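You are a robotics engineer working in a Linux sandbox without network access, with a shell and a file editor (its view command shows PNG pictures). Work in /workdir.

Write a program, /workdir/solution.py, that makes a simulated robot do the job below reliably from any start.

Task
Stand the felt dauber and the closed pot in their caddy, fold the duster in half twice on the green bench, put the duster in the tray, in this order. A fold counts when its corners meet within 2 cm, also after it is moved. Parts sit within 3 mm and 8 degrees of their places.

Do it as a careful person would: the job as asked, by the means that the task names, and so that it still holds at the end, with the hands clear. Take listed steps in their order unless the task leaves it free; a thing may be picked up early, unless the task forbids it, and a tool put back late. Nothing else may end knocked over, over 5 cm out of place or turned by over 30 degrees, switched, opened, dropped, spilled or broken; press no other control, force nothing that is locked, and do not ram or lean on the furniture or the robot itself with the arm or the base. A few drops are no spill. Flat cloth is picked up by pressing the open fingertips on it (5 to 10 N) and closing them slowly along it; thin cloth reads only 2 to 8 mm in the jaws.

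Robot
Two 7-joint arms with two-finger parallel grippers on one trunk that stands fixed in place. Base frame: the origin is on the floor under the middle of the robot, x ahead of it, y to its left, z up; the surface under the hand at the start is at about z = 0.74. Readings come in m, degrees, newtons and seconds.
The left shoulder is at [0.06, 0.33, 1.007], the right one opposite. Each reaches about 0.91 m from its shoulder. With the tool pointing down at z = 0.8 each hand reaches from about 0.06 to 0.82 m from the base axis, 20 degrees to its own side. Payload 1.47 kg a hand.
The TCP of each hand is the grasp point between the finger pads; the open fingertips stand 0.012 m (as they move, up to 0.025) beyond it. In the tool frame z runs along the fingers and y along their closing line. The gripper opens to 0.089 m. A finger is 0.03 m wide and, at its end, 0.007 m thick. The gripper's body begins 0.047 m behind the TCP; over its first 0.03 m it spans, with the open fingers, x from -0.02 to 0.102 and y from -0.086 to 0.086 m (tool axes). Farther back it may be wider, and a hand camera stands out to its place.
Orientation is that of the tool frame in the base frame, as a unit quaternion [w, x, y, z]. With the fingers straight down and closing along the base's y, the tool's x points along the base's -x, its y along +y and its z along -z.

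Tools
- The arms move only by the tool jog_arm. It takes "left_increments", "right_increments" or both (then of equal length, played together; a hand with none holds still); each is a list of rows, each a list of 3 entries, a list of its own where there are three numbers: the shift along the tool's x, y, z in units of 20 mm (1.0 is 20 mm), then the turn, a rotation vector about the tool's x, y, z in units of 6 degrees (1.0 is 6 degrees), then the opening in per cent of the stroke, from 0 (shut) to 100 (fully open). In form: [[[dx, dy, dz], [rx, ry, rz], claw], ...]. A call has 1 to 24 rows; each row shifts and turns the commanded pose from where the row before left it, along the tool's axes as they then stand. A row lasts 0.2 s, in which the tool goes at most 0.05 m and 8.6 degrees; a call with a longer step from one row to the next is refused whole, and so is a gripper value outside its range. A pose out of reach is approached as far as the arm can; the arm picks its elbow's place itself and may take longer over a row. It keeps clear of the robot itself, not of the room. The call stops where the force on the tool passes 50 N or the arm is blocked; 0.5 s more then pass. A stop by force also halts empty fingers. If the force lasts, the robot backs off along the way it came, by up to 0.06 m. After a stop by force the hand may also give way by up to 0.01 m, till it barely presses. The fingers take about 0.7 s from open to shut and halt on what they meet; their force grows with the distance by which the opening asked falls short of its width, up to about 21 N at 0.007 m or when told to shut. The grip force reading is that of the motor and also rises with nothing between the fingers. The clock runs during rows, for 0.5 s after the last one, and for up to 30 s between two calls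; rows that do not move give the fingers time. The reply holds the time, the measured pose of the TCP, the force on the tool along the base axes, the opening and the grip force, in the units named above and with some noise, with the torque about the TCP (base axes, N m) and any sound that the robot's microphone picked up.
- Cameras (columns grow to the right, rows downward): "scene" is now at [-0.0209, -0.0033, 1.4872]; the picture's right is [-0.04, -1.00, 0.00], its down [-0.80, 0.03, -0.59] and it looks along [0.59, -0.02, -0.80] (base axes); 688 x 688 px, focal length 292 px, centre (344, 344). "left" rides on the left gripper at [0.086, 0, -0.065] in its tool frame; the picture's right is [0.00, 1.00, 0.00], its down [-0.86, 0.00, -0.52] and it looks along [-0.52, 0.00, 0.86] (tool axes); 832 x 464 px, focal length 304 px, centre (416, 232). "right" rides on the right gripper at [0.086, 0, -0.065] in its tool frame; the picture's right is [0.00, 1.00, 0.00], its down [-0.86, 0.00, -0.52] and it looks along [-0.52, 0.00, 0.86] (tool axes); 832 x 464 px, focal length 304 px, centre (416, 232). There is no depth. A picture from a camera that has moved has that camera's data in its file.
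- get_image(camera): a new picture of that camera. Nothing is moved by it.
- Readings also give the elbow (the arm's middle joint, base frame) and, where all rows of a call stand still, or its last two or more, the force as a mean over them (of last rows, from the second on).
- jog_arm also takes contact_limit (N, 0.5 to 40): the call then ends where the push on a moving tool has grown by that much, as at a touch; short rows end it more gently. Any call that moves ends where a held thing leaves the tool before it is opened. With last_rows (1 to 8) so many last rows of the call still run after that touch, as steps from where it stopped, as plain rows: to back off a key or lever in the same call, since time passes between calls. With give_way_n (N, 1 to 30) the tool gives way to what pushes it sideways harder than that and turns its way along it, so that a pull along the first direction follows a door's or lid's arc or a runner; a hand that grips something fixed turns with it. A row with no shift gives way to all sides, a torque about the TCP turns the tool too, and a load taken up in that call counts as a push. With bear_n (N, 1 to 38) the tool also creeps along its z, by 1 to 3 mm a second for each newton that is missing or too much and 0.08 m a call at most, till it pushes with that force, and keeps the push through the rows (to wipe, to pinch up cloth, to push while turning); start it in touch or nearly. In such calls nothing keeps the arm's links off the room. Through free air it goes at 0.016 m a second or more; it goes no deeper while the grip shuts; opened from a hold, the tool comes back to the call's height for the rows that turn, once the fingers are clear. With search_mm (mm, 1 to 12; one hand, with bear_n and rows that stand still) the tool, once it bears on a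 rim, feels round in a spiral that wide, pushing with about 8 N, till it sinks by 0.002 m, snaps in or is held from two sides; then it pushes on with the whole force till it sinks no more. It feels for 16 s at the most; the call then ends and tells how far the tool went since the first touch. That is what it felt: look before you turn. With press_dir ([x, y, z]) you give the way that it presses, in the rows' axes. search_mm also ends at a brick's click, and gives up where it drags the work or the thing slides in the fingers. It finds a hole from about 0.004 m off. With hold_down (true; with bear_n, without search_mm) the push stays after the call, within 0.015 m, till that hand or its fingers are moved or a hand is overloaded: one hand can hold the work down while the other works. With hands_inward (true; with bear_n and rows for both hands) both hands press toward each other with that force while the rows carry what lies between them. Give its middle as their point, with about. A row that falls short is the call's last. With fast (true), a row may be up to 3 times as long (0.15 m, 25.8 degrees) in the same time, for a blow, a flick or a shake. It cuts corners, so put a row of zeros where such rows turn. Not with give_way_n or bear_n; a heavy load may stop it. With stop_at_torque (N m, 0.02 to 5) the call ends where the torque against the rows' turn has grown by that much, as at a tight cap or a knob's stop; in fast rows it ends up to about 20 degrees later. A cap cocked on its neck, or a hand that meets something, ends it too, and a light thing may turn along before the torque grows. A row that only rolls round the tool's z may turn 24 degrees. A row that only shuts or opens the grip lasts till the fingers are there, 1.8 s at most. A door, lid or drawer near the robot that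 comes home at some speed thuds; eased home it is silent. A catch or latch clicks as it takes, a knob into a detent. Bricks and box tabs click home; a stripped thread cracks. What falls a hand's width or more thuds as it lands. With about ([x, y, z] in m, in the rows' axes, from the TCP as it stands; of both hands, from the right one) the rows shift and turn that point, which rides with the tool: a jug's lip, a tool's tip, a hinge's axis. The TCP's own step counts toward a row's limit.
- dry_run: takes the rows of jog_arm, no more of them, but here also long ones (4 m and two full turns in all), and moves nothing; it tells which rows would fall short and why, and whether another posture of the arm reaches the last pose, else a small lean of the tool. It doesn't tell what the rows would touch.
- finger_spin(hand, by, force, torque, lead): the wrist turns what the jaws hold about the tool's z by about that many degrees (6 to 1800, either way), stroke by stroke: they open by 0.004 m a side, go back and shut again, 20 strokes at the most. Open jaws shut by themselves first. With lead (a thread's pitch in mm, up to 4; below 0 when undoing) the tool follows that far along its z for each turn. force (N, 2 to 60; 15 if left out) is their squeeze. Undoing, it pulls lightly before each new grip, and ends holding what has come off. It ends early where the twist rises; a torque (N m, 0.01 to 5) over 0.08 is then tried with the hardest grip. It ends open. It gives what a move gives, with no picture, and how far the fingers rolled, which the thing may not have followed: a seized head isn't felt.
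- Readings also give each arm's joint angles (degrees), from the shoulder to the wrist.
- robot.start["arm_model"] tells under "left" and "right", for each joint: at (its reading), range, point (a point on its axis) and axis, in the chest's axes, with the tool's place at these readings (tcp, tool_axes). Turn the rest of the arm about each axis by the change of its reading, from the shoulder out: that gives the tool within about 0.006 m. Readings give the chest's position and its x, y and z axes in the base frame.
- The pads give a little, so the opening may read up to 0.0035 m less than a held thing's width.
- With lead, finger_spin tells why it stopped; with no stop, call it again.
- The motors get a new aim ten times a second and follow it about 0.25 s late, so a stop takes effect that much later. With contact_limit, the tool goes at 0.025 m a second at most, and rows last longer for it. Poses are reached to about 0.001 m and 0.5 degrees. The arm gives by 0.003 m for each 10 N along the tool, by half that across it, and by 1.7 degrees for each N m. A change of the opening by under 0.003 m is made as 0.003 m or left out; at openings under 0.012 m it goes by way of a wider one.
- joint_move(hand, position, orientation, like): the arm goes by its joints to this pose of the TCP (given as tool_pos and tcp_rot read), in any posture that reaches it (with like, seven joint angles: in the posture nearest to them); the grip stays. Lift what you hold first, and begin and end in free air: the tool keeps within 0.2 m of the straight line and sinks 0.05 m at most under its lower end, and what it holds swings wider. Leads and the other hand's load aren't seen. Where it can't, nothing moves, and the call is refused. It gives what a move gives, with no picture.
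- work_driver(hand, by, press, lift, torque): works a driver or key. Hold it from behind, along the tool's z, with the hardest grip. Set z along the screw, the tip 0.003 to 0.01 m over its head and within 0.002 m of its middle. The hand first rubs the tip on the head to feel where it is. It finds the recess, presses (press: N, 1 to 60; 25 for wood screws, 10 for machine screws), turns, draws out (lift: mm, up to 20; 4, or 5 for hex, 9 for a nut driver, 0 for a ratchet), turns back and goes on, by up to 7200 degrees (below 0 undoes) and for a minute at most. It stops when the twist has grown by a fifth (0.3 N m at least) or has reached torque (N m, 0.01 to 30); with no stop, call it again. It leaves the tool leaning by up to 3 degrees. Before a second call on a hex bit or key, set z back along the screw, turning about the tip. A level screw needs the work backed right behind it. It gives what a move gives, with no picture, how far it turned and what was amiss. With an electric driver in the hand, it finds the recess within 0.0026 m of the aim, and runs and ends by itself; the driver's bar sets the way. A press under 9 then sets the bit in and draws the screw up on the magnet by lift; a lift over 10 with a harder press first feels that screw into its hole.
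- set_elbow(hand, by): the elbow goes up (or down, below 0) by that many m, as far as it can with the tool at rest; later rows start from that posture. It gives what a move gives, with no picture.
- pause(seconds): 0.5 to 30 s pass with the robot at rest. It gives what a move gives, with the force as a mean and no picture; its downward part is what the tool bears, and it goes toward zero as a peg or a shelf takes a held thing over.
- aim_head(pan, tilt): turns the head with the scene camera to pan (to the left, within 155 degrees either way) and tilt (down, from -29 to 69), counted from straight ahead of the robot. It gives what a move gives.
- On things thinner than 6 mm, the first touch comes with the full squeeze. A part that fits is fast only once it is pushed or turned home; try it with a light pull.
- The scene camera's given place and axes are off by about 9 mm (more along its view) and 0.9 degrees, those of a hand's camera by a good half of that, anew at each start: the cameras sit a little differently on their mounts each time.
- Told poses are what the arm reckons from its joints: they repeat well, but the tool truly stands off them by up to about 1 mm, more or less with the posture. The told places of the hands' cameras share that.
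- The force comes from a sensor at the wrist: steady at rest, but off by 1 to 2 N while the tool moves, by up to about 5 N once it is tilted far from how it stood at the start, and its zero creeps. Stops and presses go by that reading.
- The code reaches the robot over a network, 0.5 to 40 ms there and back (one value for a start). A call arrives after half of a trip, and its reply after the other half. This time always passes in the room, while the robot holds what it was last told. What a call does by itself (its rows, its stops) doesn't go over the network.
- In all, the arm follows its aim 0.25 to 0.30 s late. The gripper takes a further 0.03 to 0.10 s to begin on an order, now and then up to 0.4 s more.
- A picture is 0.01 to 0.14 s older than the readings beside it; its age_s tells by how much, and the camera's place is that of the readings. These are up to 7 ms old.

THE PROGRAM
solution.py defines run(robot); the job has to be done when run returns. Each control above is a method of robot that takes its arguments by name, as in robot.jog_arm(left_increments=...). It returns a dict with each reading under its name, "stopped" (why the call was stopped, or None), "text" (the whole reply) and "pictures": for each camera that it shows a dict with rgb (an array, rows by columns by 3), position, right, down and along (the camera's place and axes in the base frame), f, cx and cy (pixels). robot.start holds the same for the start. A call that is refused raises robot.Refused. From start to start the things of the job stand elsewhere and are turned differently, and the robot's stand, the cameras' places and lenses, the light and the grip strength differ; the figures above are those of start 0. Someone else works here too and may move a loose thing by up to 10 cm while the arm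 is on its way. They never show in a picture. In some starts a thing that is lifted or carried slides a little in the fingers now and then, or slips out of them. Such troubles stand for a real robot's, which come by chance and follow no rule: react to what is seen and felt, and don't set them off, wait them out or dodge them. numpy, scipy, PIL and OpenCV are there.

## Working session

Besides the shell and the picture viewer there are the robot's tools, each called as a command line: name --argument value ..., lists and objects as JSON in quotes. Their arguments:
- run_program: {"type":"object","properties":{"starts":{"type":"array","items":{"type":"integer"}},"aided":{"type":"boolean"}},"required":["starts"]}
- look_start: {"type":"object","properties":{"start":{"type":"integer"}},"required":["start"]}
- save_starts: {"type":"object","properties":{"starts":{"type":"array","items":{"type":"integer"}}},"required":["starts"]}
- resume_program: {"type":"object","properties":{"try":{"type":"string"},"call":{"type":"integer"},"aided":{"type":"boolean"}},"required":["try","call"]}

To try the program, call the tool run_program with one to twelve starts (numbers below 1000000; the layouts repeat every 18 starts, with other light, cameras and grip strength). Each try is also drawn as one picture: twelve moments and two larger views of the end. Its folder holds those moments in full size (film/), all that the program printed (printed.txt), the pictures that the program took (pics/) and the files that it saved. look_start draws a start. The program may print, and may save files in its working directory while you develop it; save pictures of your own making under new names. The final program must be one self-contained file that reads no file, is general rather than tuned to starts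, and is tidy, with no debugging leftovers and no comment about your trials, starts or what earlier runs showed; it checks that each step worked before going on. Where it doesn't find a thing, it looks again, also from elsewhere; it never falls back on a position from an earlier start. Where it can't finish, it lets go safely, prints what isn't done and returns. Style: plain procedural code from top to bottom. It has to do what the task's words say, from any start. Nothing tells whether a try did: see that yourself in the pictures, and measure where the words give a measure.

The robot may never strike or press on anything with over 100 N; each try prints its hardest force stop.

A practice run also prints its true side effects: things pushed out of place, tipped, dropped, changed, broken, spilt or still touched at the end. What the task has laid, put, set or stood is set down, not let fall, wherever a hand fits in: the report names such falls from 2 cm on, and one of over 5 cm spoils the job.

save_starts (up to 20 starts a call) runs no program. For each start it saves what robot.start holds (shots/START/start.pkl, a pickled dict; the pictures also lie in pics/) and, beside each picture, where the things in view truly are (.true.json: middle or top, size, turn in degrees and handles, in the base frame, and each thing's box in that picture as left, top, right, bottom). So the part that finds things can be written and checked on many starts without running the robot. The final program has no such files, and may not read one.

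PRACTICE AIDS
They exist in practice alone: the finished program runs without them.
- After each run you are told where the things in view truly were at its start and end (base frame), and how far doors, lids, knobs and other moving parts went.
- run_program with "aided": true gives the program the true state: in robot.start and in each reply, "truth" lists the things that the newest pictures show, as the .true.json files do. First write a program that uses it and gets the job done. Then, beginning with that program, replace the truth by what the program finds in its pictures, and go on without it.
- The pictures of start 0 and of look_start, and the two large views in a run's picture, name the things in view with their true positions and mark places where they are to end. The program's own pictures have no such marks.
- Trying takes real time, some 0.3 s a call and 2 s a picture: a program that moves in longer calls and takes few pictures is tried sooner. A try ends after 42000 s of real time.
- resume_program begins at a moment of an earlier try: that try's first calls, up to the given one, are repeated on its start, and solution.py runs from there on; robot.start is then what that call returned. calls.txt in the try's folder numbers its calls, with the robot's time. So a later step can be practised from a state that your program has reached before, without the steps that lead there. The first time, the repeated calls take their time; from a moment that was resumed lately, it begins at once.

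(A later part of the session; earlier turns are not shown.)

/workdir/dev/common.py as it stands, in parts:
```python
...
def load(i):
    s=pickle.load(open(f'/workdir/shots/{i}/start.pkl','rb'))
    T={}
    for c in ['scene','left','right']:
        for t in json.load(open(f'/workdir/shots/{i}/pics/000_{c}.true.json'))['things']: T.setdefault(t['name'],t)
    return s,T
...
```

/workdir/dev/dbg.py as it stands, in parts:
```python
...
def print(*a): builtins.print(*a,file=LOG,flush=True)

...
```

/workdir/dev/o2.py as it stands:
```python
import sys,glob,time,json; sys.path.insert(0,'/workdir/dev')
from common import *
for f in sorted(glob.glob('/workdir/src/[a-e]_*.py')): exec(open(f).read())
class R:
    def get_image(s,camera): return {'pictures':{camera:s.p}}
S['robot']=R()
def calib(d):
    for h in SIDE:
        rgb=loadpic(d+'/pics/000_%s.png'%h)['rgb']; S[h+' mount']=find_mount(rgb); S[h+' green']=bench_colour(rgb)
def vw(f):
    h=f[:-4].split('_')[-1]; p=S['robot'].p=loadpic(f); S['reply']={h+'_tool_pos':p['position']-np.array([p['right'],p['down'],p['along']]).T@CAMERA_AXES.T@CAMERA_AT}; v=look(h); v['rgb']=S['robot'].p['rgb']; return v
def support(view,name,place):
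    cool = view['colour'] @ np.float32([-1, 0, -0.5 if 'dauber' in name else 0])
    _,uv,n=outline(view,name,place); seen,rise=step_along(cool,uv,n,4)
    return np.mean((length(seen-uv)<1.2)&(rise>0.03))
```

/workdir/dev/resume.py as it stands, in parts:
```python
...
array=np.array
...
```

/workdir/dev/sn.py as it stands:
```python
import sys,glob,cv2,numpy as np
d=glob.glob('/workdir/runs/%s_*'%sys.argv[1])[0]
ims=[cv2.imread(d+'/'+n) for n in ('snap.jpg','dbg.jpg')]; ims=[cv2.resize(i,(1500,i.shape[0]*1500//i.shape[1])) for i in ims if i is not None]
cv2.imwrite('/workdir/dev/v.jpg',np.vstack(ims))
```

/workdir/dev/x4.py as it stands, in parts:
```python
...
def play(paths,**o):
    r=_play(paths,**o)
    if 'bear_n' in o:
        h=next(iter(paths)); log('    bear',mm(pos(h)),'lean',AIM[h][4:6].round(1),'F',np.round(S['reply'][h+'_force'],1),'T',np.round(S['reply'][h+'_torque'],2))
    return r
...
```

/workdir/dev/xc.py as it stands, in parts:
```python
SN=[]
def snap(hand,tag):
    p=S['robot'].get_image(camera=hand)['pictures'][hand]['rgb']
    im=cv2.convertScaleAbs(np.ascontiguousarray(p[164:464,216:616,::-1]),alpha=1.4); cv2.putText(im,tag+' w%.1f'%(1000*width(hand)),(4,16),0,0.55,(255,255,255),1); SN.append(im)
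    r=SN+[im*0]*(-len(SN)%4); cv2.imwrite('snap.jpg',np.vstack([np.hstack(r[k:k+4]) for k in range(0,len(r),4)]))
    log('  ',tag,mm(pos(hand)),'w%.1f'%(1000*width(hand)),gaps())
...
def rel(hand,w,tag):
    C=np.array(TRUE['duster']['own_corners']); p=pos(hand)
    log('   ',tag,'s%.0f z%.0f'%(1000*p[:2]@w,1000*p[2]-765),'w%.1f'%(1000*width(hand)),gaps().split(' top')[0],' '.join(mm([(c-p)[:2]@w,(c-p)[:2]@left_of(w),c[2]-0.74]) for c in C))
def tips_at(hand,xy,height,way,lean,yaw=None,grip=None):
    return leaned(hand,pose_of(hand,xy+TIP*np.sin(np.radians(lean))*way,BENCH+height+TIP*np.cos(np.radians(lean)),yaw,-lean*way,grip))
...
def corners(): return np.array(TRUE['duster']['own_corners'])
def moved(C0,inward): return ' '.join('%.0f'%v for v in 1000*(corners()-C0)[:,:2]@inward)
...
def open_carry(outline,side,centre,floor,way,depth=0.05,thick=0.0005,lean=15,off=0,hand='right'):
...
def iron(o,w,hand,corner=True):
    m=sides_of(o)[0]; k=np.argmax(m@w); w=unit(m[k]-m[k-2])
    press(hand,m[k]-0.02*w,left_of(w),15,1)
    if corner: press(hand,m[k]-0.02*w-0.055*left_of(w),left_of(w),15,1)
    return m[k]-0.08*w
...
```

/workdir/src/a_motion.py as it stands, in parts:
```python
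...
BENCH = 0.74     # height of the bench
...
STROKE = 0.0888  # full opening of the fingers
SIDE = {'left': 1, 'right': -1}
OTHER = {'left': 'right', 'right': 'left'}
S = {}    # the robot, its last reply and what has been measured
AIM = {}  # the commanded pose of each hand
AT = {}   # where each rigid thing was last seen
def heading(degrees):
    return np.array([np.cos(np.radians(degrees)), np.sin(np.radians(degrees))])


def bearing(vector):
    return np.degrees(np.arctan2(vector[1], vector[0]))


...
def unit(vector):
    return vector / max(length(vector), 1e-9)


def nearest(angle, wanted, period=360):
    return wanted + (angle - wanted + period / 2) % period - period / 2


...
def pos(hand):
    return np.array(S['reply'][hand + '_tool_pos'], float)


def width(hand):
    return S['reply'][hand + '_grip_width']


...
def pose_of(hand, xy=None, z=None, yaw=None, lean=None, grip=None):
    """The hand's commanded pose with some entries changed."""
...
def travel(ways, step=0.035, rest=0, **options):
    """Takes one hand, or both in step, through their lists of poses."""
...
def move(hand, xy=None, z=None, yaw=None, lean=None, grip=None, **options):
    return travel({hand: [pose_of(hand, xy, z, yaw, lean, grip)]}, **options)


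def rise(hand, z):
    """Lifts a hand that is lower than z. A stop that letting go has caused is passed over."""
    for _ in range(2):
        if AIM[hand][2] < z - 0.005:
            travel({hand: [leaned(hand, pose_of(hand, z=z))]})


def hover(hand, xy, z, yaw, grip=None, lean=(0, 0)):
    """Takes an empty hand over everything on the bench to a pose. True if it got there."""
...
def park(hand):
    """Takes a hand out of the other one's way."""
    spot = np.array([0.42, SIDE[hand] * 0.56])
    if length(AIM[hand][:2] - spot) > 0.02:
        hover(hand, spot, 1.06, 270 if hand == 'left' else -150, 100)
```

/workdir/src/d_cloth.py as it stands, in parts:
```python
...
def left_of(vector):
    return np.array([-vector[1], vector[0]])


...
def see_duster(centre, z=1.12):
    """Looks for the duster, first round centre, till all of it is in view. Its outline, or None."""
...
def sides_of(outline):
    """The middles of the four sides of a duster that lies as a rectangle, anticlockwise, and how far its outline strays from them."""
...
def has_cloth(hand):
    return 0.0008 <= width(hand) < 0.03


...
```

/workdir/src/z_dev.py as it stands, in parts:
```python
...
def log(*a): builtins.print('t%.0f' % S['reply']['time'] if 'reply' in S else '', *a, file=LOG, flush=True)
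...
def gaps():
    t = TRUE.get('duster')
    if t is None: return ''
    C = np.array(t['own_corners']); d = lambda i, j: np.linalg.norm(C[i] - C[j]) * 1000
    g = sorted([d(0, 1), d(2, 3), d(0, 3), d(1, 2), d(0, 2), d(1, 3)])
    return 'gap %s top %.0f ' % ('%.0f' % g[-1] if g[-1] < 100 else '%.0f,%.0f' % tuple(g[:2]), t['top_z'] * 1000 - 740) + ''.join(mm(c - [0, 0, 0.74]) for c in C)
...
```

resume_program --try "037_start22" --call 225 --aided true

```text
start 22: the program ran to its end; ended at 545 s after 59 calls; force stops 0; side effects: none; picture: runs/057_start22/film.png
truly, at the start (base frame, m): caddy middle [0.517, -0.281, 0.748], turned -90.0 degrees; turned pot middle [0.507, -0.072, 0.759], turned 168.0 degrees; turned lid middle [0.422, -0.22, 0.756], turned -19.0 degrees; felt dauber middle [0.38, -0.343, 0.767], turned 67.0 degrees; duster middle [0.518, 0.072, 0.76], its own corners [[0.546, 0.123, 0.741], [0.608, 0.043, 0.754], [0.413, 0.011, 0.741], [0.496, 0.153, 0.742]], 26% lying open; green bench top [0.69, -0.37, 0.74], turned 180.0 degrees; tray top [0.699, -0.223, 0.745], turned -75.0 degrees; maple pillar middle [0.462, -0.423, 0.822], turned -90.0 degrees; maple pillar middle [0.462, -0.471, 0.822], turned -90.0 degrees; maple pillar middle [0.462, -0.519, 0.822], turned -90.0 degrees; red candle middle [0.408, -0.423, 0.78], turned -90.0 degrees; red candle middle [0.408, -0.471, 0.78], turned -90.0 degrees; maple pillar middle [0.462, -0.567, 0.822], turned -90.0 degrees; red candle middle [0.408, -0.519, 0.78], turned -90.0 degrees; pillar rack middle [0.435, -0.495, 0.752], turned -90.0 degrees; vane wheel middle [0.628, -0.48, 0.763], turned -90.0 degrees
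truly, at the end (base frame, m): caddy middle [0.519, -0.281, 0.748], turned -90.0 degrees; turned pot middle [0.519, -0.253, 0.763], turned 168.0 degrees; turned lid middle [0.519, -0.253, 0.79], turned -19.0 degrees; felt dauber middle [0.519, -0.324, 0.771], turned 67.0 degrees; duster middle [0.693, -0.228, 0.75], its own corners [[0.596, -0.208, 0.76], [0.598, -0.177, 0.751], [0.602, -0.179, 0.747], [0.637, -0.18, 0.746]], 25% lying open; green bench top [0.69, -0.37, 0.74], turned 180.0 degrees; tray top [0.699, -0.223, 0.745], turned -75.0 degrees; tray middle [0.699, -0.223, 0.755], turned -75.0 degrees; postal carton back bottom flap middle [0.441, 0.6, 0.751], turned to 0.0 degrees (shut 90.0, open 0.0); postal carton back wall middle [0.53, 0.6, 0.751], turned to 178.0 degrees (shut 90.0, open 0.0); maple pillar middle [0.462, -0.423, 0.822], turned -90.0 degrees; vane wheel middle [0.628, -0.48, 0.763], turned -90.0 degrees; red tape gun middle [0.554, 0.4, 0.769], turned 0.0 degrees; postal carton back top flap middle [0.619, 0.6, 0.751], turned to 0.0 degrees (shut 90.0, open 0.0); postal carton front bottom flap middle [0.441, 0.75, 0.742], turned to 0.0 degrees (shut 90.0, open 0.0); postal carton left bottom flap middle [0.445, 0.78, 0.748], turned to 0.0 degrees (shut 90.0, open 0.0)
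truly, parts that move: postal carton back bottom flap turns from 90 (shut) to 0 (open) degrees: 0 at the start, 0 to 0 on the way, 0 at the end; postal carton back wall turns from 90 (shut) to 0 (open) degrees: 178 at the start, 178 to 178 on the way, 178 at the end; postal carton back top flap turns from 90 (shut) to 0 (open) degrees: 0 at the start, 0 to 0 on the way, 0 at the end; postal carton front bottom flap turns from 90 (shut) to 0 (open) degrees: 0 at the start, 0 to 0 on the way, 0 at the end; postal carton left bottom flap turns from 90 (shut) to 0 (open) degrees: 0 at the start, 0 to 0 on the way, 0 at the end; postal carton left wall turns from 90 (shut) to 0 (open) degrees: 2 at the start, 2 to 2 on the way, 2 at the end; postal carton left top flap turns from 90 (shut) to 0 (open) degrees: 0 at the start, 0 to 0 on the way, 0 at the end
```

```bash
cd /workdir; cat runs/057*/log.txt | cut -c1-200; cd dev; python3 sn.py 057
```

```text
t442 T A0.26 157x160 s4 gap 20 top 21 (519 235 21)(526 242 5)(524 238 2)(523 237 1)
t454    pressed gap 19 top 19 (519 236 19)(527 241 4)(525 237 1)(524 236 1)
t455    PRESS 15 gap 18 top 19 (520 235 19)(527 241 4)(525 237 2)(524 236 1)
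t460    pressed gap 6 top 14 (524 237 2)(528 240 2)(526 237 1)(525 235 0)
t461    PRESS 15 gap 13 top 15 (522 236 13)(528 241 2)(526 237 1)(524 236 1)
t482 PINCH d50 t1.5 F10 shut0: F9.9 pin share 0.46 z762.8 w10.8 gf24 corners moved 10 13 13 13
t482    pinched (422 164 767) w10.8 gap 14 top 30 (532 235 13)(541 243 5)(539 240 2)(537 238 1)
t482     pinched s-426 z2 w10.8 gap 14 (-111 -69 13) (-120 -77 5) (-118 -74 2) (-116 -72 1)
t486     hung s-518 z184 w4.9 gap 50 (-32 -51 73) (-14 -69 53) (-6 -66 55) (10 -57 47)
t492     down s-448 z7 w4.9 gap 26 (-104 -77 14) (-125 -73 1) (-115 -69 1) (-116 -58 1)
t492    laid (445 115 772) w4.9 gap 26 top 31 (547 195 14)(568 191 1)(558 187 1)(560 176 1)
t495     off s-428 z85 w22.0 gap 26 (-125 -77 15) (-145 -72 1) (-135 -69 1) (-136 -58 1)
t495    off (425 115 850) w22.0 gap 26 top 37 (548 195 15)(569 190 1)(559 187 1)(560 176 1)
t506 T A0.26 153x163 s10 gap 26 top 37 (548 195 15)(569 190 1)(559 187 1)(560 176 1)
t523 PINCH d50 t1.5 F10 shut0: F10.4 pin share 0.50 z762.7 w6.5 gf17 corners moved 10 7 7 5
t523    pinched (470 115 767) w6.5 gap 23 top 51 (558 191 15)(576 191 1)(566 188 1)(565 176 1)
t523     pinched s-468 z2 w6.5 gap 23 (-86 -78 15) (-104 -78 1) (-95 -75 1) (-94 -63 1)
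t527     hung s-560 z184 w4.9 gap 58 (-33 -85 112) (-21 -81 80) (-17 -78 82) (-5 -59 68)
t535     down s430 z10 w4.9 gap 50 (-78 -94 19) (-107 -85 12) (-103 -82 7) (-94 -48 6)
t535    laid (707 -259 775) w4.9 gap 50 top 62 (597 -207 19)(598 -177 12)(602 -180 7)(637 -180 6)
t539     off s450 z86 w22.9 gap 52 (-98 -95 20) (-127 -85 11) (-124 -82 7) (-114 -49 6)
t539    off (713 -278 852) w22.9 gap 52 top 36 (596 -208 20)(598 -177 11)(602 -179 7)(637 -180 6)
t545 T A0.27 156x169 s17 gap 52 top 36 (596 -208 20)(598 -177 11)(602 -179 7)(637 -180 6)
```

View /workdir/dev/v.jpg

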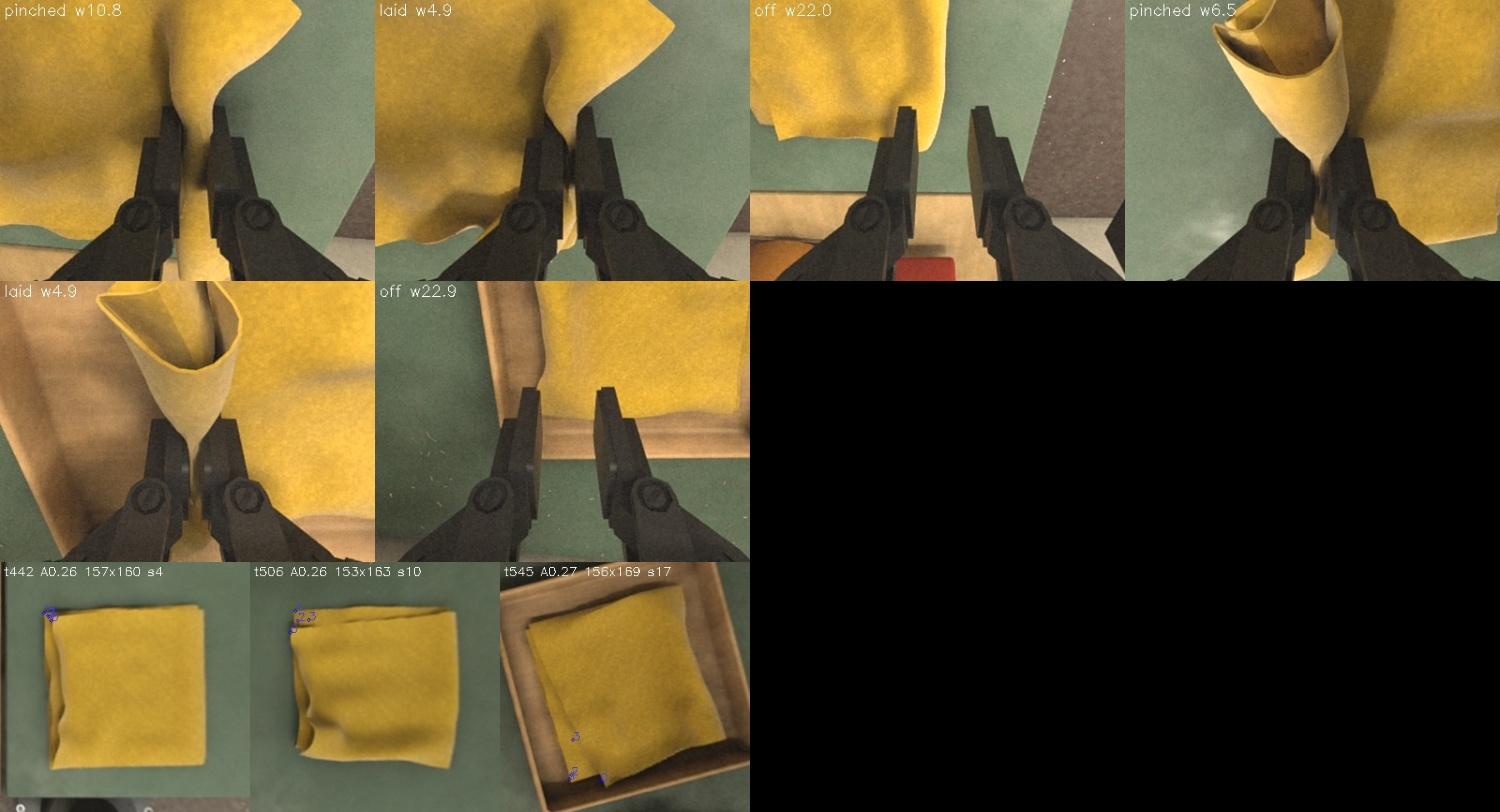

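```bash
cd /workdir/dev; cat >> xc.py <<'EOF'
def pinch_edge(hand, edge, inward, depth, thickness, force=10, shut=0, rows=8, want=0.5):
    span = depth + 0.007; thickness=0.0015
    yaw = nearest(bearing(inward) + 90, 180 * SIDE[hand], 180)
    park(OTHER[hand])
    hover(hand, edge + inward * (depth - span / 2), 0.85, yaw, span / STROKE * 100, np.degrees(thickness / span) * inward)
    move(hand,z=BENCH+0.055,rest=2); T0=np.array(S['reply'][hand+'_torque']); F0=np.array(S['reply'][hand+'_force']); C0=corners()
    move(hand, z=BENCH + 0.008, step=0.005, contact_limit=3); hist=[]
    lean=np.degrees(thickness / span)
    for _ in range(4):
        play({hand: [pose_of(hand,lean=lean*inward)] * 5}, bear_n=force)
        T=np.array(S['reply'][hand+'_torque'])-T0; F=np.array(S['reply'][hand+'_force'])-F0
        share=0.5-(T[:2]@left_of(inward)+0.02*F[:2]@inward)/F[2]/(span+0.007); hist.append('%.1f(%.1f):%.2f'%(lean,AIM[hand][4:6]@inward,share))
        if abs(share-want)<0.15: break
        lean+=1.6*(share-want)
    thickness=np.radians(lean)*span; z=pos(hand)[2]
    pinned = AIM[hand][:2] + inward * span / 2
    play({hand: [pose_of(hand, pinned - inward * gap / 2, lean=np.degrees(thickness / max(gap, 0.02)) * inward, grip=gap / STROKE * 100)
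                 for gap in np.r_[np.linspace(span, shut, rows+1)[1:], shut, shut]]}, bear_n=force)
    log('PINCH d%.0f'%(1000*depth),'F%.1f'%F[2],*hist,'z%.1f'%(1000*z),'w%.1f'%(1000*width(hand)),'gf%.0f'%S['reply'][hand+'_grip_force'],'corners moved',moved(C0,inward))
    S['undo']=(pinned,inward,span,C0)
    return has_cloth(hand)
EOF
cat xc.py > x9.py; cat >> x9.py <<'EOF'
def experiment():
    w=heading(90)
    o=see_duster(S['patch'] + [-0.06, 0.08], 0.97)
    iron(o,w,'left')
    o=open_carry(o,w,S['patch']+[-0.03,0.0],0,w)
    o=see_duster(iron(o,w,'left'),0.97)
    way=heading(nearest(AT['tray'][3], 90, 90))
    o=open_carry(o,w,AT['tray'][:2],0.005,way)
    see_duster(iron(o,way,'right'),0.97)
EOF
python3 resume.py 037_start22 7 x9.py
```

```text
['225 439.6 s get_image\n']
```

resume_program --try "037_start22" --call 225 --aided true

```text
start 22: the program ran to its end; ended at 596 s after 95 calls; force stops 0; side effects: none; picture: runs/058_start22/film.png
truly, at the start (base frame, m): caddy middle [0.517, -0.281, 0.748], turned -90.0 degrees; turned pot middle [0.507, -0.072, 0.759], turned 168.0 degrees; turned lid middle [0.422, -0.22, 0.756], turned -19.0 degrees; felt dauber middle [0.38, -0.343, 0.767], turned 67.0 degrees; duster middle [0.518, 0.072, 0.76], its own corners [[0.546, 0.123, 0.741], [0.608, 0.043, 0.754], [0.413, 0.011, 0.741], [0.496, 0.153, 0.742]], 26% lying open; green bench top [0.69, -0.37, 0.74], turned 180.0 degrees; tray top [0.699, -0.223, 0.745], turned -75.0 degrees; maple pillar middle [0.462, -0.423, 0.822], turned -90.0 degrees; maple pillar middle [0.462, -0.471, 0.822], turned -90.0 degrees; maple pillar middle [0.462, -0.519, 0.822], turned -90.0 degrees; red candle middle [0.408, -0.423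, 0.78], turned -90.0 degrees; red candle middle [0.408, -0.471, 0.78], turned -90.0 degrees; maple pillar middle [0.462, -0.567, 0.822], turned -90.0 degrees; red candle middle [0.408, -0.519, 0.78], turned -90.0 degrees; pillar rack middle [0.435, -0.495, 0.752], turned -90.0 degrees; vane wheel middle [0.628, -0.48, 0.763], turned -90.0 degrees
truly, at the end (base frame, m): caddy middle [0.519, -0.281, 0.748], turned -90.0 degrees; turned pot middle [0.519, -0.253, 0.763], turned 168.0 degrees; turned lid middle [0.519, -0.253, 0.79], turned -19.0 degrees; felt dauber middle [0.519, -0.324, 0.771], turned 67.0 degrees; duster middle [0.692, -0.24, 0.754], its own corners [[0.755, -0.139, 0.749], [0.729, -0.182, 0.747], [0.719, -0.146, 0.746], [0.754, -0.232, 0.747]], 26% lying open; green bench top [0.69, -0.37, 0.74], turned 180.0 degrees; tray top [0.699, -0.223, 0.745], turned -75.0 degrees; tray middle [0.699, -0.223, 0.755], turned -75.0 degrees; postal carton back bottom flap middle [0.441, 0.6, 0.751], turned to 0.0 degrees (shut 90.0, open 0.0); postal carton back wall middle [0.53, 0.6, 0.751], turned to 178.0 degrees (shut 90.0, open 0.0); maple pillar middle [0.462, -0.423, 0.822], turned -90.0 degrees; vane wheel middle [0.628, -0.48, 0.763], turned -90.0 degrees; red tape gun middle [0.554, 0.4, 0.769], turned 0.0 degrees; postal carton back top flap middle [0.619, 0.6, 0.751], turned to 0.0 degrees (shut 90.0, open 0.0); postal carton front bottom flap middle [0.441, 0.75, 0.742], turned to 0.0 degrees (shut 90.0, open 0.0); maple pillar middle [0.462, -0.471, 0.822], turned -90.0 degrees
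truly, parts that move: postal carton back bottom flap turns from 90 (shut) to 0 (open) degrees: 0 at the start, 0 to 0 on the way, 0 at the end; postal carton back wall turns from 90 (shut) to 0 (open) degrees: 178 at the start, 178 to 178 on the way, 178 at the end; postal carton back top flap turns from 90 (shut) to 0 (open) degrees: 0 at the start, 0 to 0 on the way, 0 at the end; postal carton front bottom flap turns from 90 (shut) to 0 (open) degrees: 0 at the start, 0 to 0 on the way, 0 at the end; postal carton left bottom flap turns from 90 (shut) to 0 (open) degrees: 0 at the start, 0 to 0 on the way, 0 at the end; postal carton left wall turns from 90 (shut) to 0 (open) degrees: 2 at the start, 2 to 2 on the way, 2 at the end; postal carton left top flap turns from 90 (shut) to 0 (open) degrees: 0 at the start, 0 to 0 on the way, 0 at the end
```

```bash
cd /workdir; cat runs/058*/log.txt | grep -v "pressed\|   [a-z]* (" | cut -c1-200; cd dev; python3 sn.py 058
```

```text
t442 T A0.26 157x160 s4 gap 20 top 21 (519 235 21)(526 242 5)(524 238 2)(523 237 1)
t455    PRESS 15 gap 18 top 19 (520 235 19)(527 241 4)(525 237 2)(524 236 1)
t461    PRESS 15 gap 13 top 15 (522 236 13)(528 241 2)(526 237 1)(524 236 1)
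t485 PINCH d50 F9.6 1.5(1.7):0.88 2.1(1.8):0.77 2.5(2.1):0.36 z762.7 w10.1 gf26 corners moved 63 22 27 17
t485     pinched s180 z1 w10.1 gap 69 (-20 -60 52) (26 -55 32) (17 -63 23) (26 -60 1)
t489     hung s89 z184 w9.5 gap 23,24 (46 -43 214) (49 -22 202) (51 -27 180) (52 -69 6)
t492     over s-4 z130 w9.5 gap 24,31 (41 -51 162) (49 -25 147) (50 -31 124) (52 -55 2)
t495     laid s124 z5 w9.5 gap 21,31 (31 -62 32) (28 -51 3) (16 -68 1) (-66 -59 1)
t496     opened s124 z7 w22.3 gap 99 (31 -63 18) (27 -59 1) (14 -66 1) (-66 -59 1)
t498     off s143 z84 w22.3 gap 98 (12 -70 14) (8 -66 1) (-5 -67 1) (-85 -60 1)
t508 T A0.27 152x177 s17 gap 98 top 29 (567 155 14)(562 151 1)(564 138 1)(556 58 1)
t516    PRESS 15 gap 96 top 28 (565 153 3)(566 146 1)(568 133 1)(556 57 1)
t523    PRESS 15 gap 97 top 29 (570 153 4)(570 144 1)(572 131 1)(556 57 1)
t525 T A0.28 155x176 s10 gap 97 top 29 (570 153 4)(570 144 1)(572 131 1)(556 57 1)
t547 PINCH d50 F9.6 1.5(1.6):0.89 2.1(1.9):0.68 2.4(2.0):0.54 z762.4 w5.2 gf3 corners moved 29 11 9 4
t547     pinched s144 z1 w5.2 gap 84 (21 -50 43) (30 -59 1) (19 -71 1) (-51 -64 2)
t550     hung s53 z184 w2.9 gap 39,80 (35 -41 219) (45 -20 187) (109 -73 1) (30 -61 3)
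t557     over s-486 z136 w2.9 gap 38,90 (36 -42 169) (44 -21 138) (157 -39 8) (68 -53 8)
t560     laid s-359 z11 w2.9 gap 95 (36 -42 25) (-1 -34 7) (35 -40 6) (-56 -53 7)
t561     opened s-358 z14 w22.0 gap 92 (29 -58 26) (-1 -39 7) (34 -39 6) (-57 -53 7)
t564     off s-339 z89 w21.6 gap 92 (10 -70 6) (-21 -40 7) (15 -39 6) (-76 -52 7)
t569 T A0.28 162x169 s52 
t582    PRESS 15 gap 92 top 36 (746 -142 6)(728 -182 7)(719 -147 6)(753 -232 7)
t588    PRESS 15 gap 93 top 35 (755 -139 9)(729 -182 7)(719 -146 6)(754 -232 7)
t596 T A0.29 164x173 s44 
```

View /workdir/dev/v.jpg

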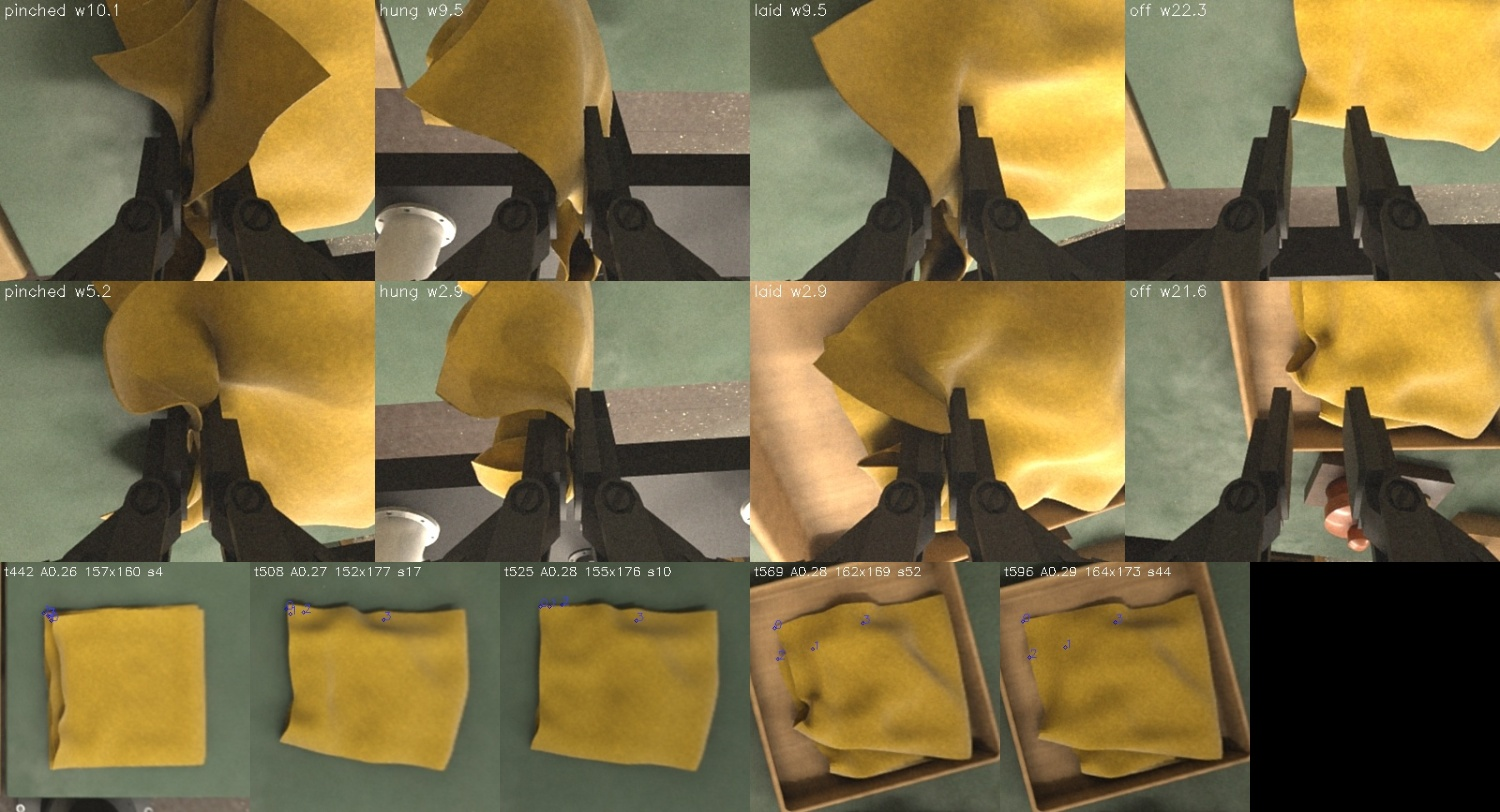

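```bash
cd /workdir/dev; cat >> xc.py <<'EOF'
def slide(hand,o,side,goal,way,force=4):
    m=sides_of(o)[0]; k=np.argmax(m@side); u=unit(m[k]-m[k-2]); c=m.mean(0); turn=nearest(bearing(way)-bearing(u),0)
    park(OTHER[hand]); hover(hand,c,0.85,nearest(bearing(u),180*SIDE[hand]-turn/2,90),60)
    move(hand,z=BENCH+0.055); move(hand, z=BENCH + 0.008, step=0.005, contact_limit=2)
    travel({hand:[AIM[hand],AIM[hand],pose_of(hand,goal,yaw=AIM[hand][3]+turn)]},0.018,bear_n=force); rise(hand,0.85); log('SLID',gaps())
    return see_duster(goal,0.97)
def low_carry(outline,centre,way,h=0.065,depth=0.05,hand='right',fine=True,end=0.04):
    m = sides_of(outline)[0]; k = np.argmax(m @ way); inward = unit(m[k - 2] - m[k])
    pinch_edge(hand, m[k], inward, depth, 0,want=0.6); snap(hand,'pinched'); rel(hand,way,'pinched')
    yaw = AIM[hand][3] + nearest(bearing(way) - bearing(-inward), 0); s0=(AIM[hand][:2]-centre)@way
    go=lambda pts,g=None:travel({hand:[tips_at(hand,centre+s*way,z,way,0,yaw,g) for s,z in pts]},0.015)
    for _ in range(2):
        if go(((s0,0.015),(s0+0.02,h))): break
    rel(hand,way,'up'); snap(hand,'up')
    for p in ((-0.09,h),(-0.04,h-0.01),(0,0.035),(end,0.017)):
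        go([p]); rel(hand,way,'on'); snap(hand,'on')
    for _ in range(2):
        if go([(end,0.019)]*3,25): break
    go(((end+0.015,0.06),(end+0.015,0.09)),25); rel(hand,way,'off'); snap(hand,'off')
    return see_duster(centre,0.97)
EOF
cat xc.py > x9.py; cat >> x9.py <<'EOF'
def experiment():
    w=heading(90)
    o=see_duster(S['patch'] + [-0.06, 0.08], 0.97)
    iron(o,w,'left')
    way=heading(nearest(AT['tray'][3], -90, 90)); c=AT['tray'][:2]
    o=slide('right',o,-w,c-0.23*way,way)
    o=low_carry(o,c,way)
EOF
python3 resume.py 037_start22 7 x9.py
python3 - <<'EOF'
import json,glob
for s in range(18):
    T={}
    for f in glob.glob('/workdir/shots/%d/pics/*.true.json'%s):
        t=json.load(open(f)); t=t.get('things',t) if isinstance(t,dict) else t
        for x in t: T.setdefault(x['name'],x)
    g=lambda n:(T[n].get('centre') or T[n]['top'])[:2] if n in T else None
    b=g('green bench'); c=(b[0]-0.34,b[1]+0.64)
    print(s,[round(v,2) for v in c],*['%s(%.2f,%.2f)%s'%(n[:6],g(n)[0]-c[0],g(n)[1]-c[1],round(T[n].get('turn',T[n].get('yaw',0)))) for n in T if n in('tray','caddy') or (0<g(n)[0]-c[0]<0.7 and -0.45<g(n)[1]-c[1]<0.02 and n not in('duster','turned pot','turned lid','felt dauber'))] if all(g(n) for n in T) else '?')
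EOF
```

```text
['225 439.6 s get_image\n']
0 [0.35, 0.27] caddy(0.15,-0.53)-86 tray(0.34,-0.51)-115
1 [0.25, 0.27] caddy(0.15,-0.52)-96 tray(0.33,-0.52)-82
2 [0.3, 0.32] caddy(0.16,-0.56)-75 tray(0.35,-0.53)-81
3 [0.25, 0.42] caddy(0.15,-0.52)-90 tray(0.34,-0.51)-80
4 [0.35, 0.27] caddy(0.17,-0.55)-90 tray(0.35,-0.49)-75
5 [0.35, 0.27] caddy(0.16,-0.54)-82 tray(0.36,-0.51)-70
6 [0.35, 0.32] caddy(0.15,-0.45)-113 tray(0.35,-0.50)-94
7 [0.2, 0.37] caddy(0.14,-0.43)94 tray(0.36,-0.53)-93
8 [0.4, 0.22] caddy(0.16,-0.56)-90 tray(0.34,-0.53)-83
9 [0.4, 0.37] caddy(0.15,-0.52)-90 tray(0.33,-0.52)-101
10 [0.3, 0.27] caddy(0.17,-0.53)-92 tray(0.35,-0.51)-88
11 [0.2, 0.32] caddy(0.14,-0.46)-95 tray(0.34,-0.48)-68
12 [0.2, 0.32] caddy(0.16,-0.51)-90 tray(0.35,-0.54)-93
13 [0.2, 0.32] caddy(0.16,-0.57)-96 tray(0.35,-0.49)-108
14 [0.2, 0.37] caddy(0.18,-0.57)-100 tray(0.38,-0.52)-98
15 [0.3, 0.37] caddy(0.14,-0.52)-92 tray(0.33,-0.47)-96
16 [0.3, 0.37] caddy(0.14,-0.52)-100 tray(0.34,-0.49)-76
17 [0.3, 0.27] caddy(0.15,-0.51)-93 tray(0.35,-0.49)-66
```

resume_program --try "037_start22" --call 225 --aided true

```text
start 22: the program ran to its end; ended at 529 s after 57 calls; force stops 0; side effects: none; picture: runs/059_start22/film.png
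truly, at the start (base frame, m): caddy middle [0.517, -0.281, 0.748], turned -90.0 degrees; turned pot middle [0.507, -0.072, 0.759], turned 168.0 degrees; turned lid middle [0.422, -0.22, 0.756], turned -19.0 degrees; felt dauber middle [0.38, -0.343, 0.767], turned 67.0 degrees; duster middle [0.518, 0.072, 0.76], its own corners [[0.546, 0.123, 0.741], [0.608, 0.043, 0.754], [0.413, 0.011, 0.741], [0.496, 0.153, 0.742]], 26% lying open; green bench top [0.69, -0.37, 0.74], turned 180.0 degrees; tray top [0.699, -0.223, 0.745], turned -75.0 degrees; maple pillar middle [0.462, -0.423, 0.822], turned -90.0 degrees; maple pillar middle [0.462, -0.471, 0.822], turned -90.0 degrees; maple pillar middle [0.462, -0.519, 0.822], turned -90.0 degrees; red candle middle [0.408, -0.423, 0.78], turned -90.0 degrees; red candle middle [0.408, -0.471, 0.78], turned -90.0 degrees; maple pillar middle [0.462, -0.567, 0.822], turned -90.0 degrees; red candle middle [0.408, -0.519, 0.78], turned -90.0 degrees; pillar rack middle [0.435, -0.495, 0.752], turned -90.0 degrees; vane wheel middle [0.628, -0.48, 0.763], turned -90.0 degrees
truly, at the end (base frame, m): caddy middle [0.519, -0.281, 0.748], turned -90.0 degrees; turned pot middle [0.519, -0.253, 0.763], turned 168.0 degrees; turned lid middle [0.519, -0.253, 0.79], turned -19.0 degrees; felt dauber middle [0.519, -0.324, 0.771], turned 67.0 degrees; duster middle [0.697, -0.209, 0.749], its own corners [[0.757, -0.132, 0.756], [0.748, -0.116, 0.749], [0.748, -0.118, 0.747], [0.745, -0.115, 0.746]], 26% lying open; green bench top [0.69, -0.37, 0.74], turned 180.0 degrees; tray top [0.699, -0.223, 0.745], turned -75.0 degrees; tray middle [0.699, -0.223, 0.755], turned -75.0 degrees; postal carton back bottom flap middle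 [0.441, 0.6, 0.751], turned to 0.0 degrees (shut 90.0, open 0.0); postal carton back wall middle [0.53, 0.6, 0.751], turned to 178.0 degrees (shut 90.0, open 0.0); maple pillar middle [0.462, -0.423, 0.822], turned -90.0 degrees; vane wheel middle [0.628, -0.48, 0.763], turned -90.0 degrees; red tape gun middle [0.554, 0.4, 0.769], turned 0.0 degrees; postal carton back top flap middle [0.619, 0.6, 0.751], turned to 0.0 degrees (shut 90.0, open 0.0); postal carton front bottom flap middle [0.441, 0.75, 0.742], turned to 0.0 degrees (shut 90.0, open 0.0); postal carton left bottom flap middle [0.445, 0.78, 0.748], turned to 0.0 degrees (shut 90.0, open 0.0)
truly, parts that move: postal carton back bottom flap turns from 90 (shut) to 0 (open) degrees: 0 at the start, 0 to 0 on the way, 0 at the end; postal carton back wall turns from 90 (shut) to 0 (open) degrees: 178 at the start, 178 to 178 on the way, 178 at the end; postal carton back top flap turns from 90 (shut) to 0 (open) degrees: 0 at the start, 0 to 0 on the way, 0 at the end; postal carton front bottom flap turns from 90 (shut) to 0 (open) degrees: 0 at the start, 0 to 0 on the way, 0 at the end; postal carton left bottom flap turns from 90 (shut) to 0 (open) degrees: 0 at the start, 0 to 0 on the way, 0 at the end; postal carton left wall turns from 90 (shut) to 0 (open) degrees: 2 at the start, 2 to 2 on the way, 2 at the end; postal carton left top flap turns from 90 (shut) to 0 (open) degrees: 0 at the start, 0 to 0 on the way, 0 at the end
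```

```bash
cd /workdir; cat runs/059*/log.txt | grep -v "pressed\|   [a-z]* (" | cut -c1-200; cd dev; python3 sn.py 059
```

```text
t442 T A0.26 157x160 s4 gap 20 top 21 (519 235 21)(526 242 5)(524 238 2)(523 237 1)
t455    PRESS 15 gap 18 top 19 (520 236 19)(526 241 4)(525 238 2)(523 236 1)
t461    PRESS 15 gap 14 top 15 (525 237 15)(528 241 3)(526 237 1)(525 236 1)
t483 SLID gap 14 top 15 (689 93 15)(692 98 3)(690 95 1)(689 93 1)
t494 T A0.26 159x159 s3 gap 14 top 15 (689 93 15)(692 98 3)(690 95 1)(689 93 1)
t514 PINCH d50 F10.3 1.5(1.7):0.53 z762.7 w11.5 gf27 corners moved 4 9 8 8
t514     pinched s192 z2 w11.5 gap 15 (-111 72 15) (-119 76 4) (-117 74 1) (-115 72 1)
t515     up s209 z58 w11.2 gap 17 (-84 82 11) (-98 81 2) (-96 78 1) (-94 76 1)
t517     on s301 z59 w11.2 gap 18 (-83 81 11) (-98 79 2) (-96 78 1) (-94 76 1)
t519     on s351 z48 w11.2 gap 16 (-100 79 10) (-113 75 2) (-112 74 1) (-110 73 1)
t520     on s390 z28 w11.2 gap 17 (-88 83 25) (-94 77 39) (-96 77 34) (-99 76 35)
t521     on s431 z10 w11.2 gap 24 (-110 80 17) (-128 75 10) (-126 75 7) (-130 73 6)
t524     off s446 z84 w22.0 gap 23 (-126 80 16) (-143 75 9) (-142 74 7) (-145 72 6)
t529 T A0.28 162x165 s10 gap 23 top 33 (757 -132 16)(748 -116 9)(748 -118 7)(745 -115 6)
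```

View /workdir/dev/v.jpg

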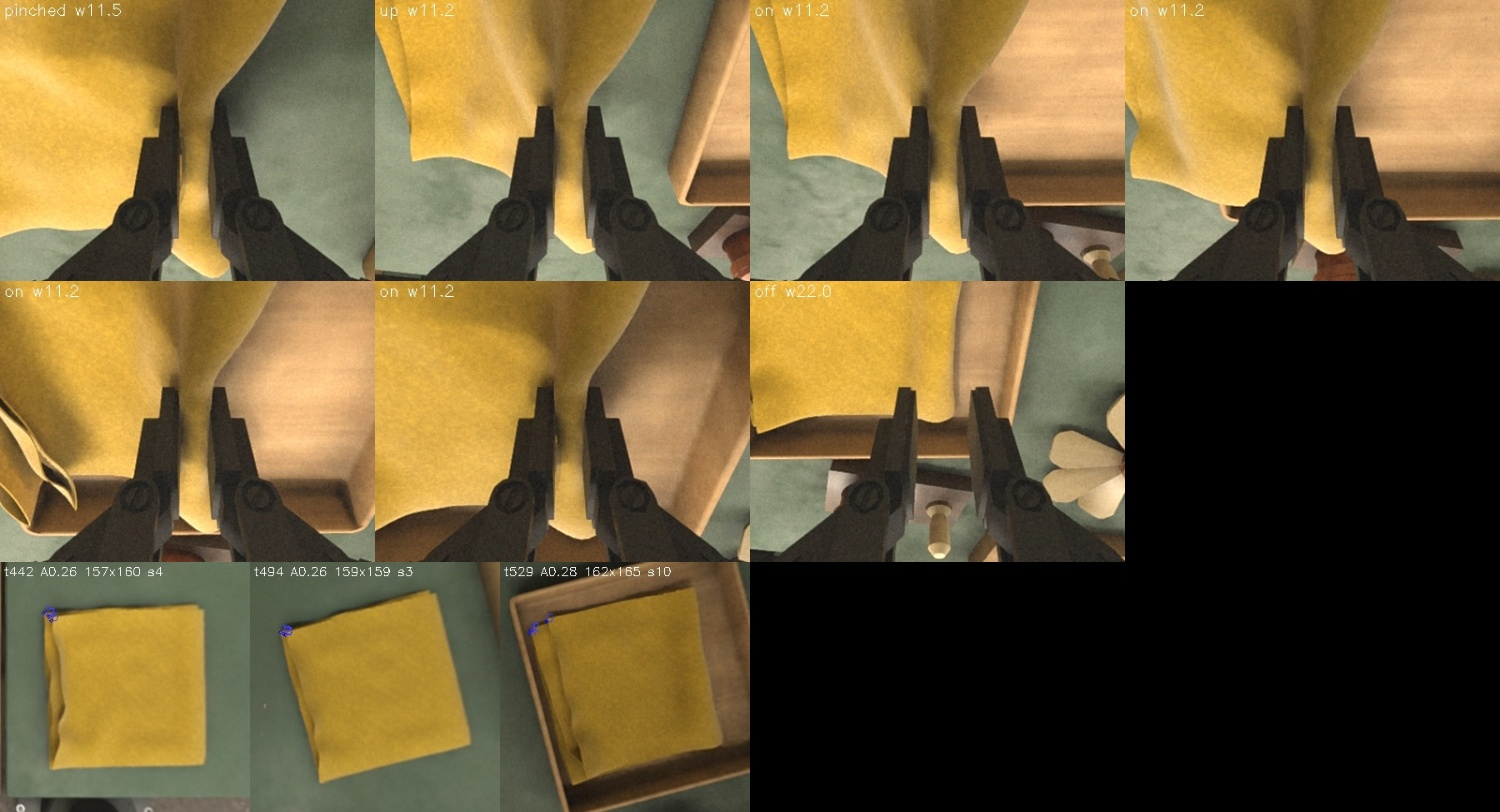

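```bash
cd /workdir; ls runs/059_start22 runs/059_start22/pics | head -60; cd dev; cat cu.py
```

```text
runs/059_start22:
calls.txt
data.pkl
dbg.jpg
film
film.png
log.txt
pics
printed.txt
snap.jpg
solution.py

runs/059_start22/pics:
268_left.json
268_left.png
271_left.json
271_left.png
300_left.json
300_left.png
310_right.json
310_right.png
313_right.json
313_right.png
315_right.json
315_right.png
317_right.json
317_right.png
319_right.json
319_right.png
321_right.json
321_right.png
324_right.json
324_right.png
328_right.json
328_right.png
# cu.py RUN:K ... close-ups of looks
import pickle,cv2,numpy as np,sys,glob
t=[]
for a in sys.argv[1:]:
    r,ks=a.split(':'); D=pickle.load(open(glob.glob('/workdir/runs/%s*'%r)[0]+'/data.pkl','rb'))
    for k in ks.split(','):
        d=D[int(k)]; rgb=d['rgb']; v=d['view']; o=d['outline']
        P=lambda p:(lambda q:q[...,:2]/q[...,2:]*303.6+[415.5,231.5])((p-v['at'])@v['axes'])
        U=P(np.c_[o,0*o[:,0]+0.745]); u=(U.min(0)+U.max(0))/2; R=int(np.ptp(U,axis=0).max()/2+14)
        im=np.ascontiguousarray(cv2.resize(cv2.getRectSubPix(rgb,(2*R,2*R),(float(u[0]),float(u[1]))),(480,480),interpolation=cv2.INTER_CUBIC)[...,::-1])
        im=cv2.convertScaleAbs(im,alpha=1.3)
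        if d['truth']:
            for c in d['truth']['own_corners']: cv2.circle(im,tuple(int(x) for x in (P(np.array(c))-u+R)*240/R),2,(255,0,0),1)
        t.append(im)
n=min(3,len(t)); t+=[t[0]*0]*(-len(t)%n)
cv2.imwrite('/workdir/dev/v.jpg',np.vstack([np.hstack(t[i:i+n]) for i in range(0,len(t),n)]))
```

```bash
cd /workdir; ls runs/059_start22/film; python3 - <<'EOF'
import cv2,numpy as np
a=[cv2.imread('runs/059_start22/pics/%s.png'%n) for n in ('321_right','324_right','328_right')]
b=cv2.imread('runs/054_start22/pics/'+sorted(__import__('os').listdir('runs/054_start22/pics'))[-1])
c=lambda im,x,y,w,h:cv2.convertScaleAbs(cv2.resize(im[y:y+h,x:x+w],(700,500),interpolation=cv2.INTER_CUBIC),alpha=1.3)
cv2.imwrite('dev/v.jpg',np.vstack([np.hstack([c(a[0],0,0,650,464),c(a[1],100,64,560,400)]),np.hstack([c(a[2],220,60,392,280),c(b,220,60,392,280)])]))
EOF
```

```text
00_440s.png
01_440s.png
02_463s.png
03_463s.png
04_463s.png
05_488s.png
06_488s.png
07_515s.png
08_515s.png
09_515s.png
10_529s.png
11_529s.png
```

View /workdir/dev/v.jpg

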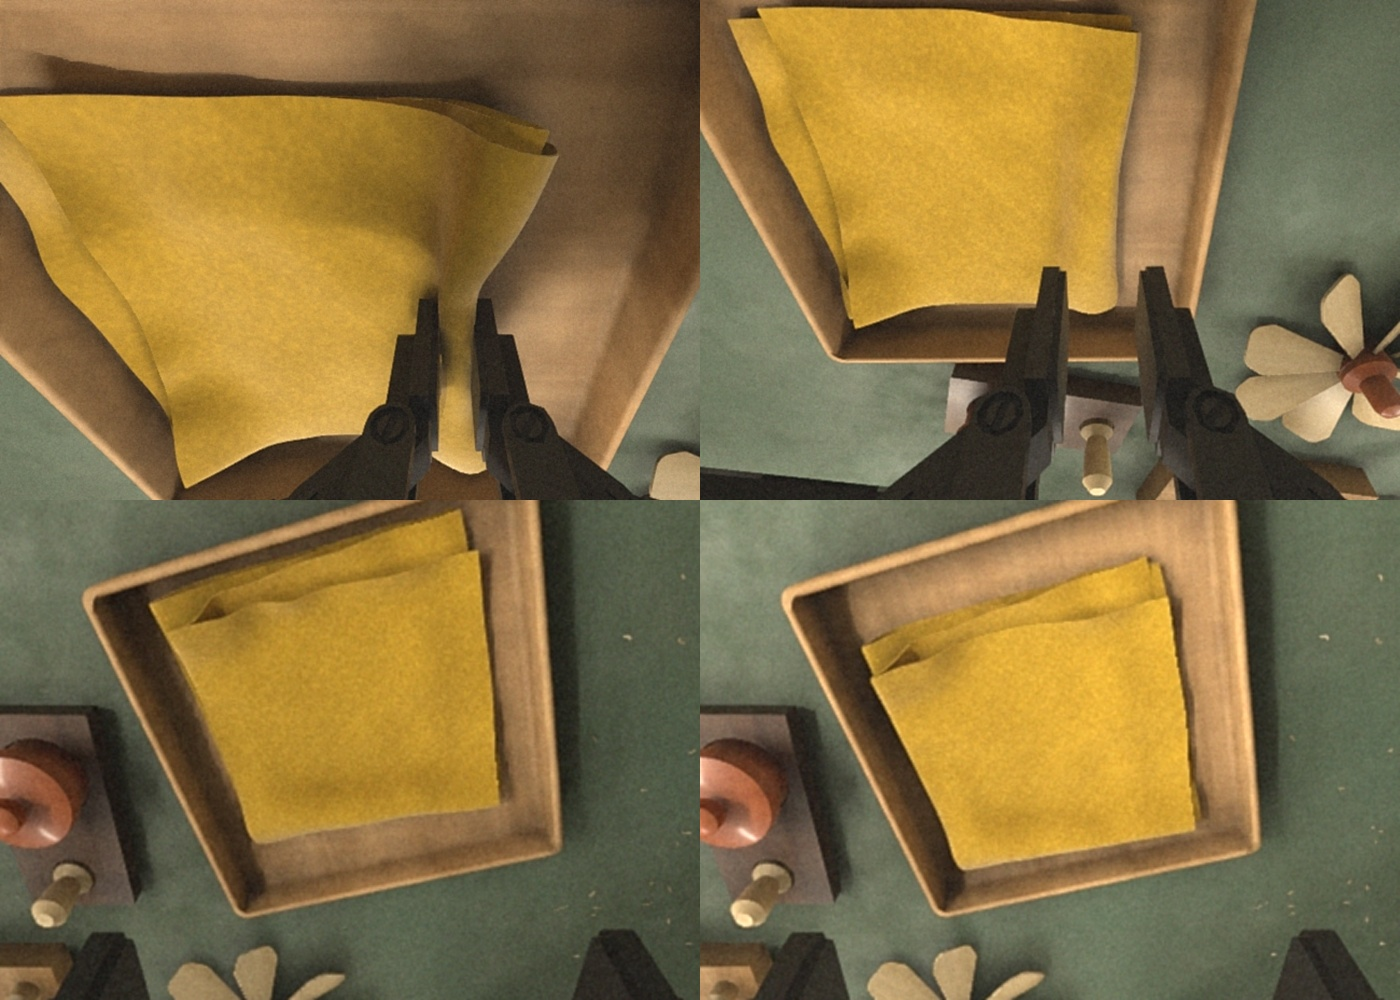

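```bash
cd /workdir/dev; cat >> xc.py <<'EOF'
def smooth(hand,o,way,floor,off=0.03,pin=0.015,g0=0.058,g1=0.082,force=10):
    "way: toward the crease; off: toward the free side"
    m=sides_of(o)[0]; k=np.argmax(m@way); u=unit(m[k-2]-m[k]); p=m[k]+pin*u-off*left_of(u)
    hover(hand,p+(g0/2-0.02)*u,0.85,nearest(bearing(u)+90,180*SIDE[hand],180),g0/STROKE*100)
    move(hand,z=BENCH+floor+0.055); move(hand,p+g0/2*u,z=BENCH+floor+0.03,step=0.008); move(hand, z=BENCH + 0.008, step=0.005, contact_limit=3)
    play({hand:[AIM[hand]]*3},bear_n=force); rel(hand,-u,'pinned'); snap(hand,'pinned')
    P=AIM[hand][:2].copy()
    play({hand:[pose_of(hand,P+(g-g0)/2*u,grip=g/STROKE*100) for g in np.r_[np.linspace(g0,g1,6),g1,g1]]},bear_n=force); rel(hand,-u,'drawn'); snap(hand,'drawn')
    rise(hand,0.83); rel(hand,-u,'SMOOTHED')
    return see_duster(m.mean(0),0.97)
EOF
cat xc.py > x9.py; cat >> x9.py <<'EOF'
def experiment():
    w=heading(90)
    o=see_duster(S['patch'] + [-0.06, 0.08], 0.97)
    iron(o,w,'left')
    way=heading(nearest(AT['tray'][3], -90, 90)); c=AT['tray'][:2]
    o=slide('right',o,-w,c-0.23*way,way)
    o=low_carry(o,c,way,end=0.05); SN.clear()
    o=smooth('right',o,way,0.005)
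    o=smooth('right',o,way,0.005,off=0.045)
    see_duster(iron(o,-way,'right'),0.97)
EOF
python3 resume.py 037_start22 7 x9.py
```

```text
['225 439.6 s get_image\n']
```

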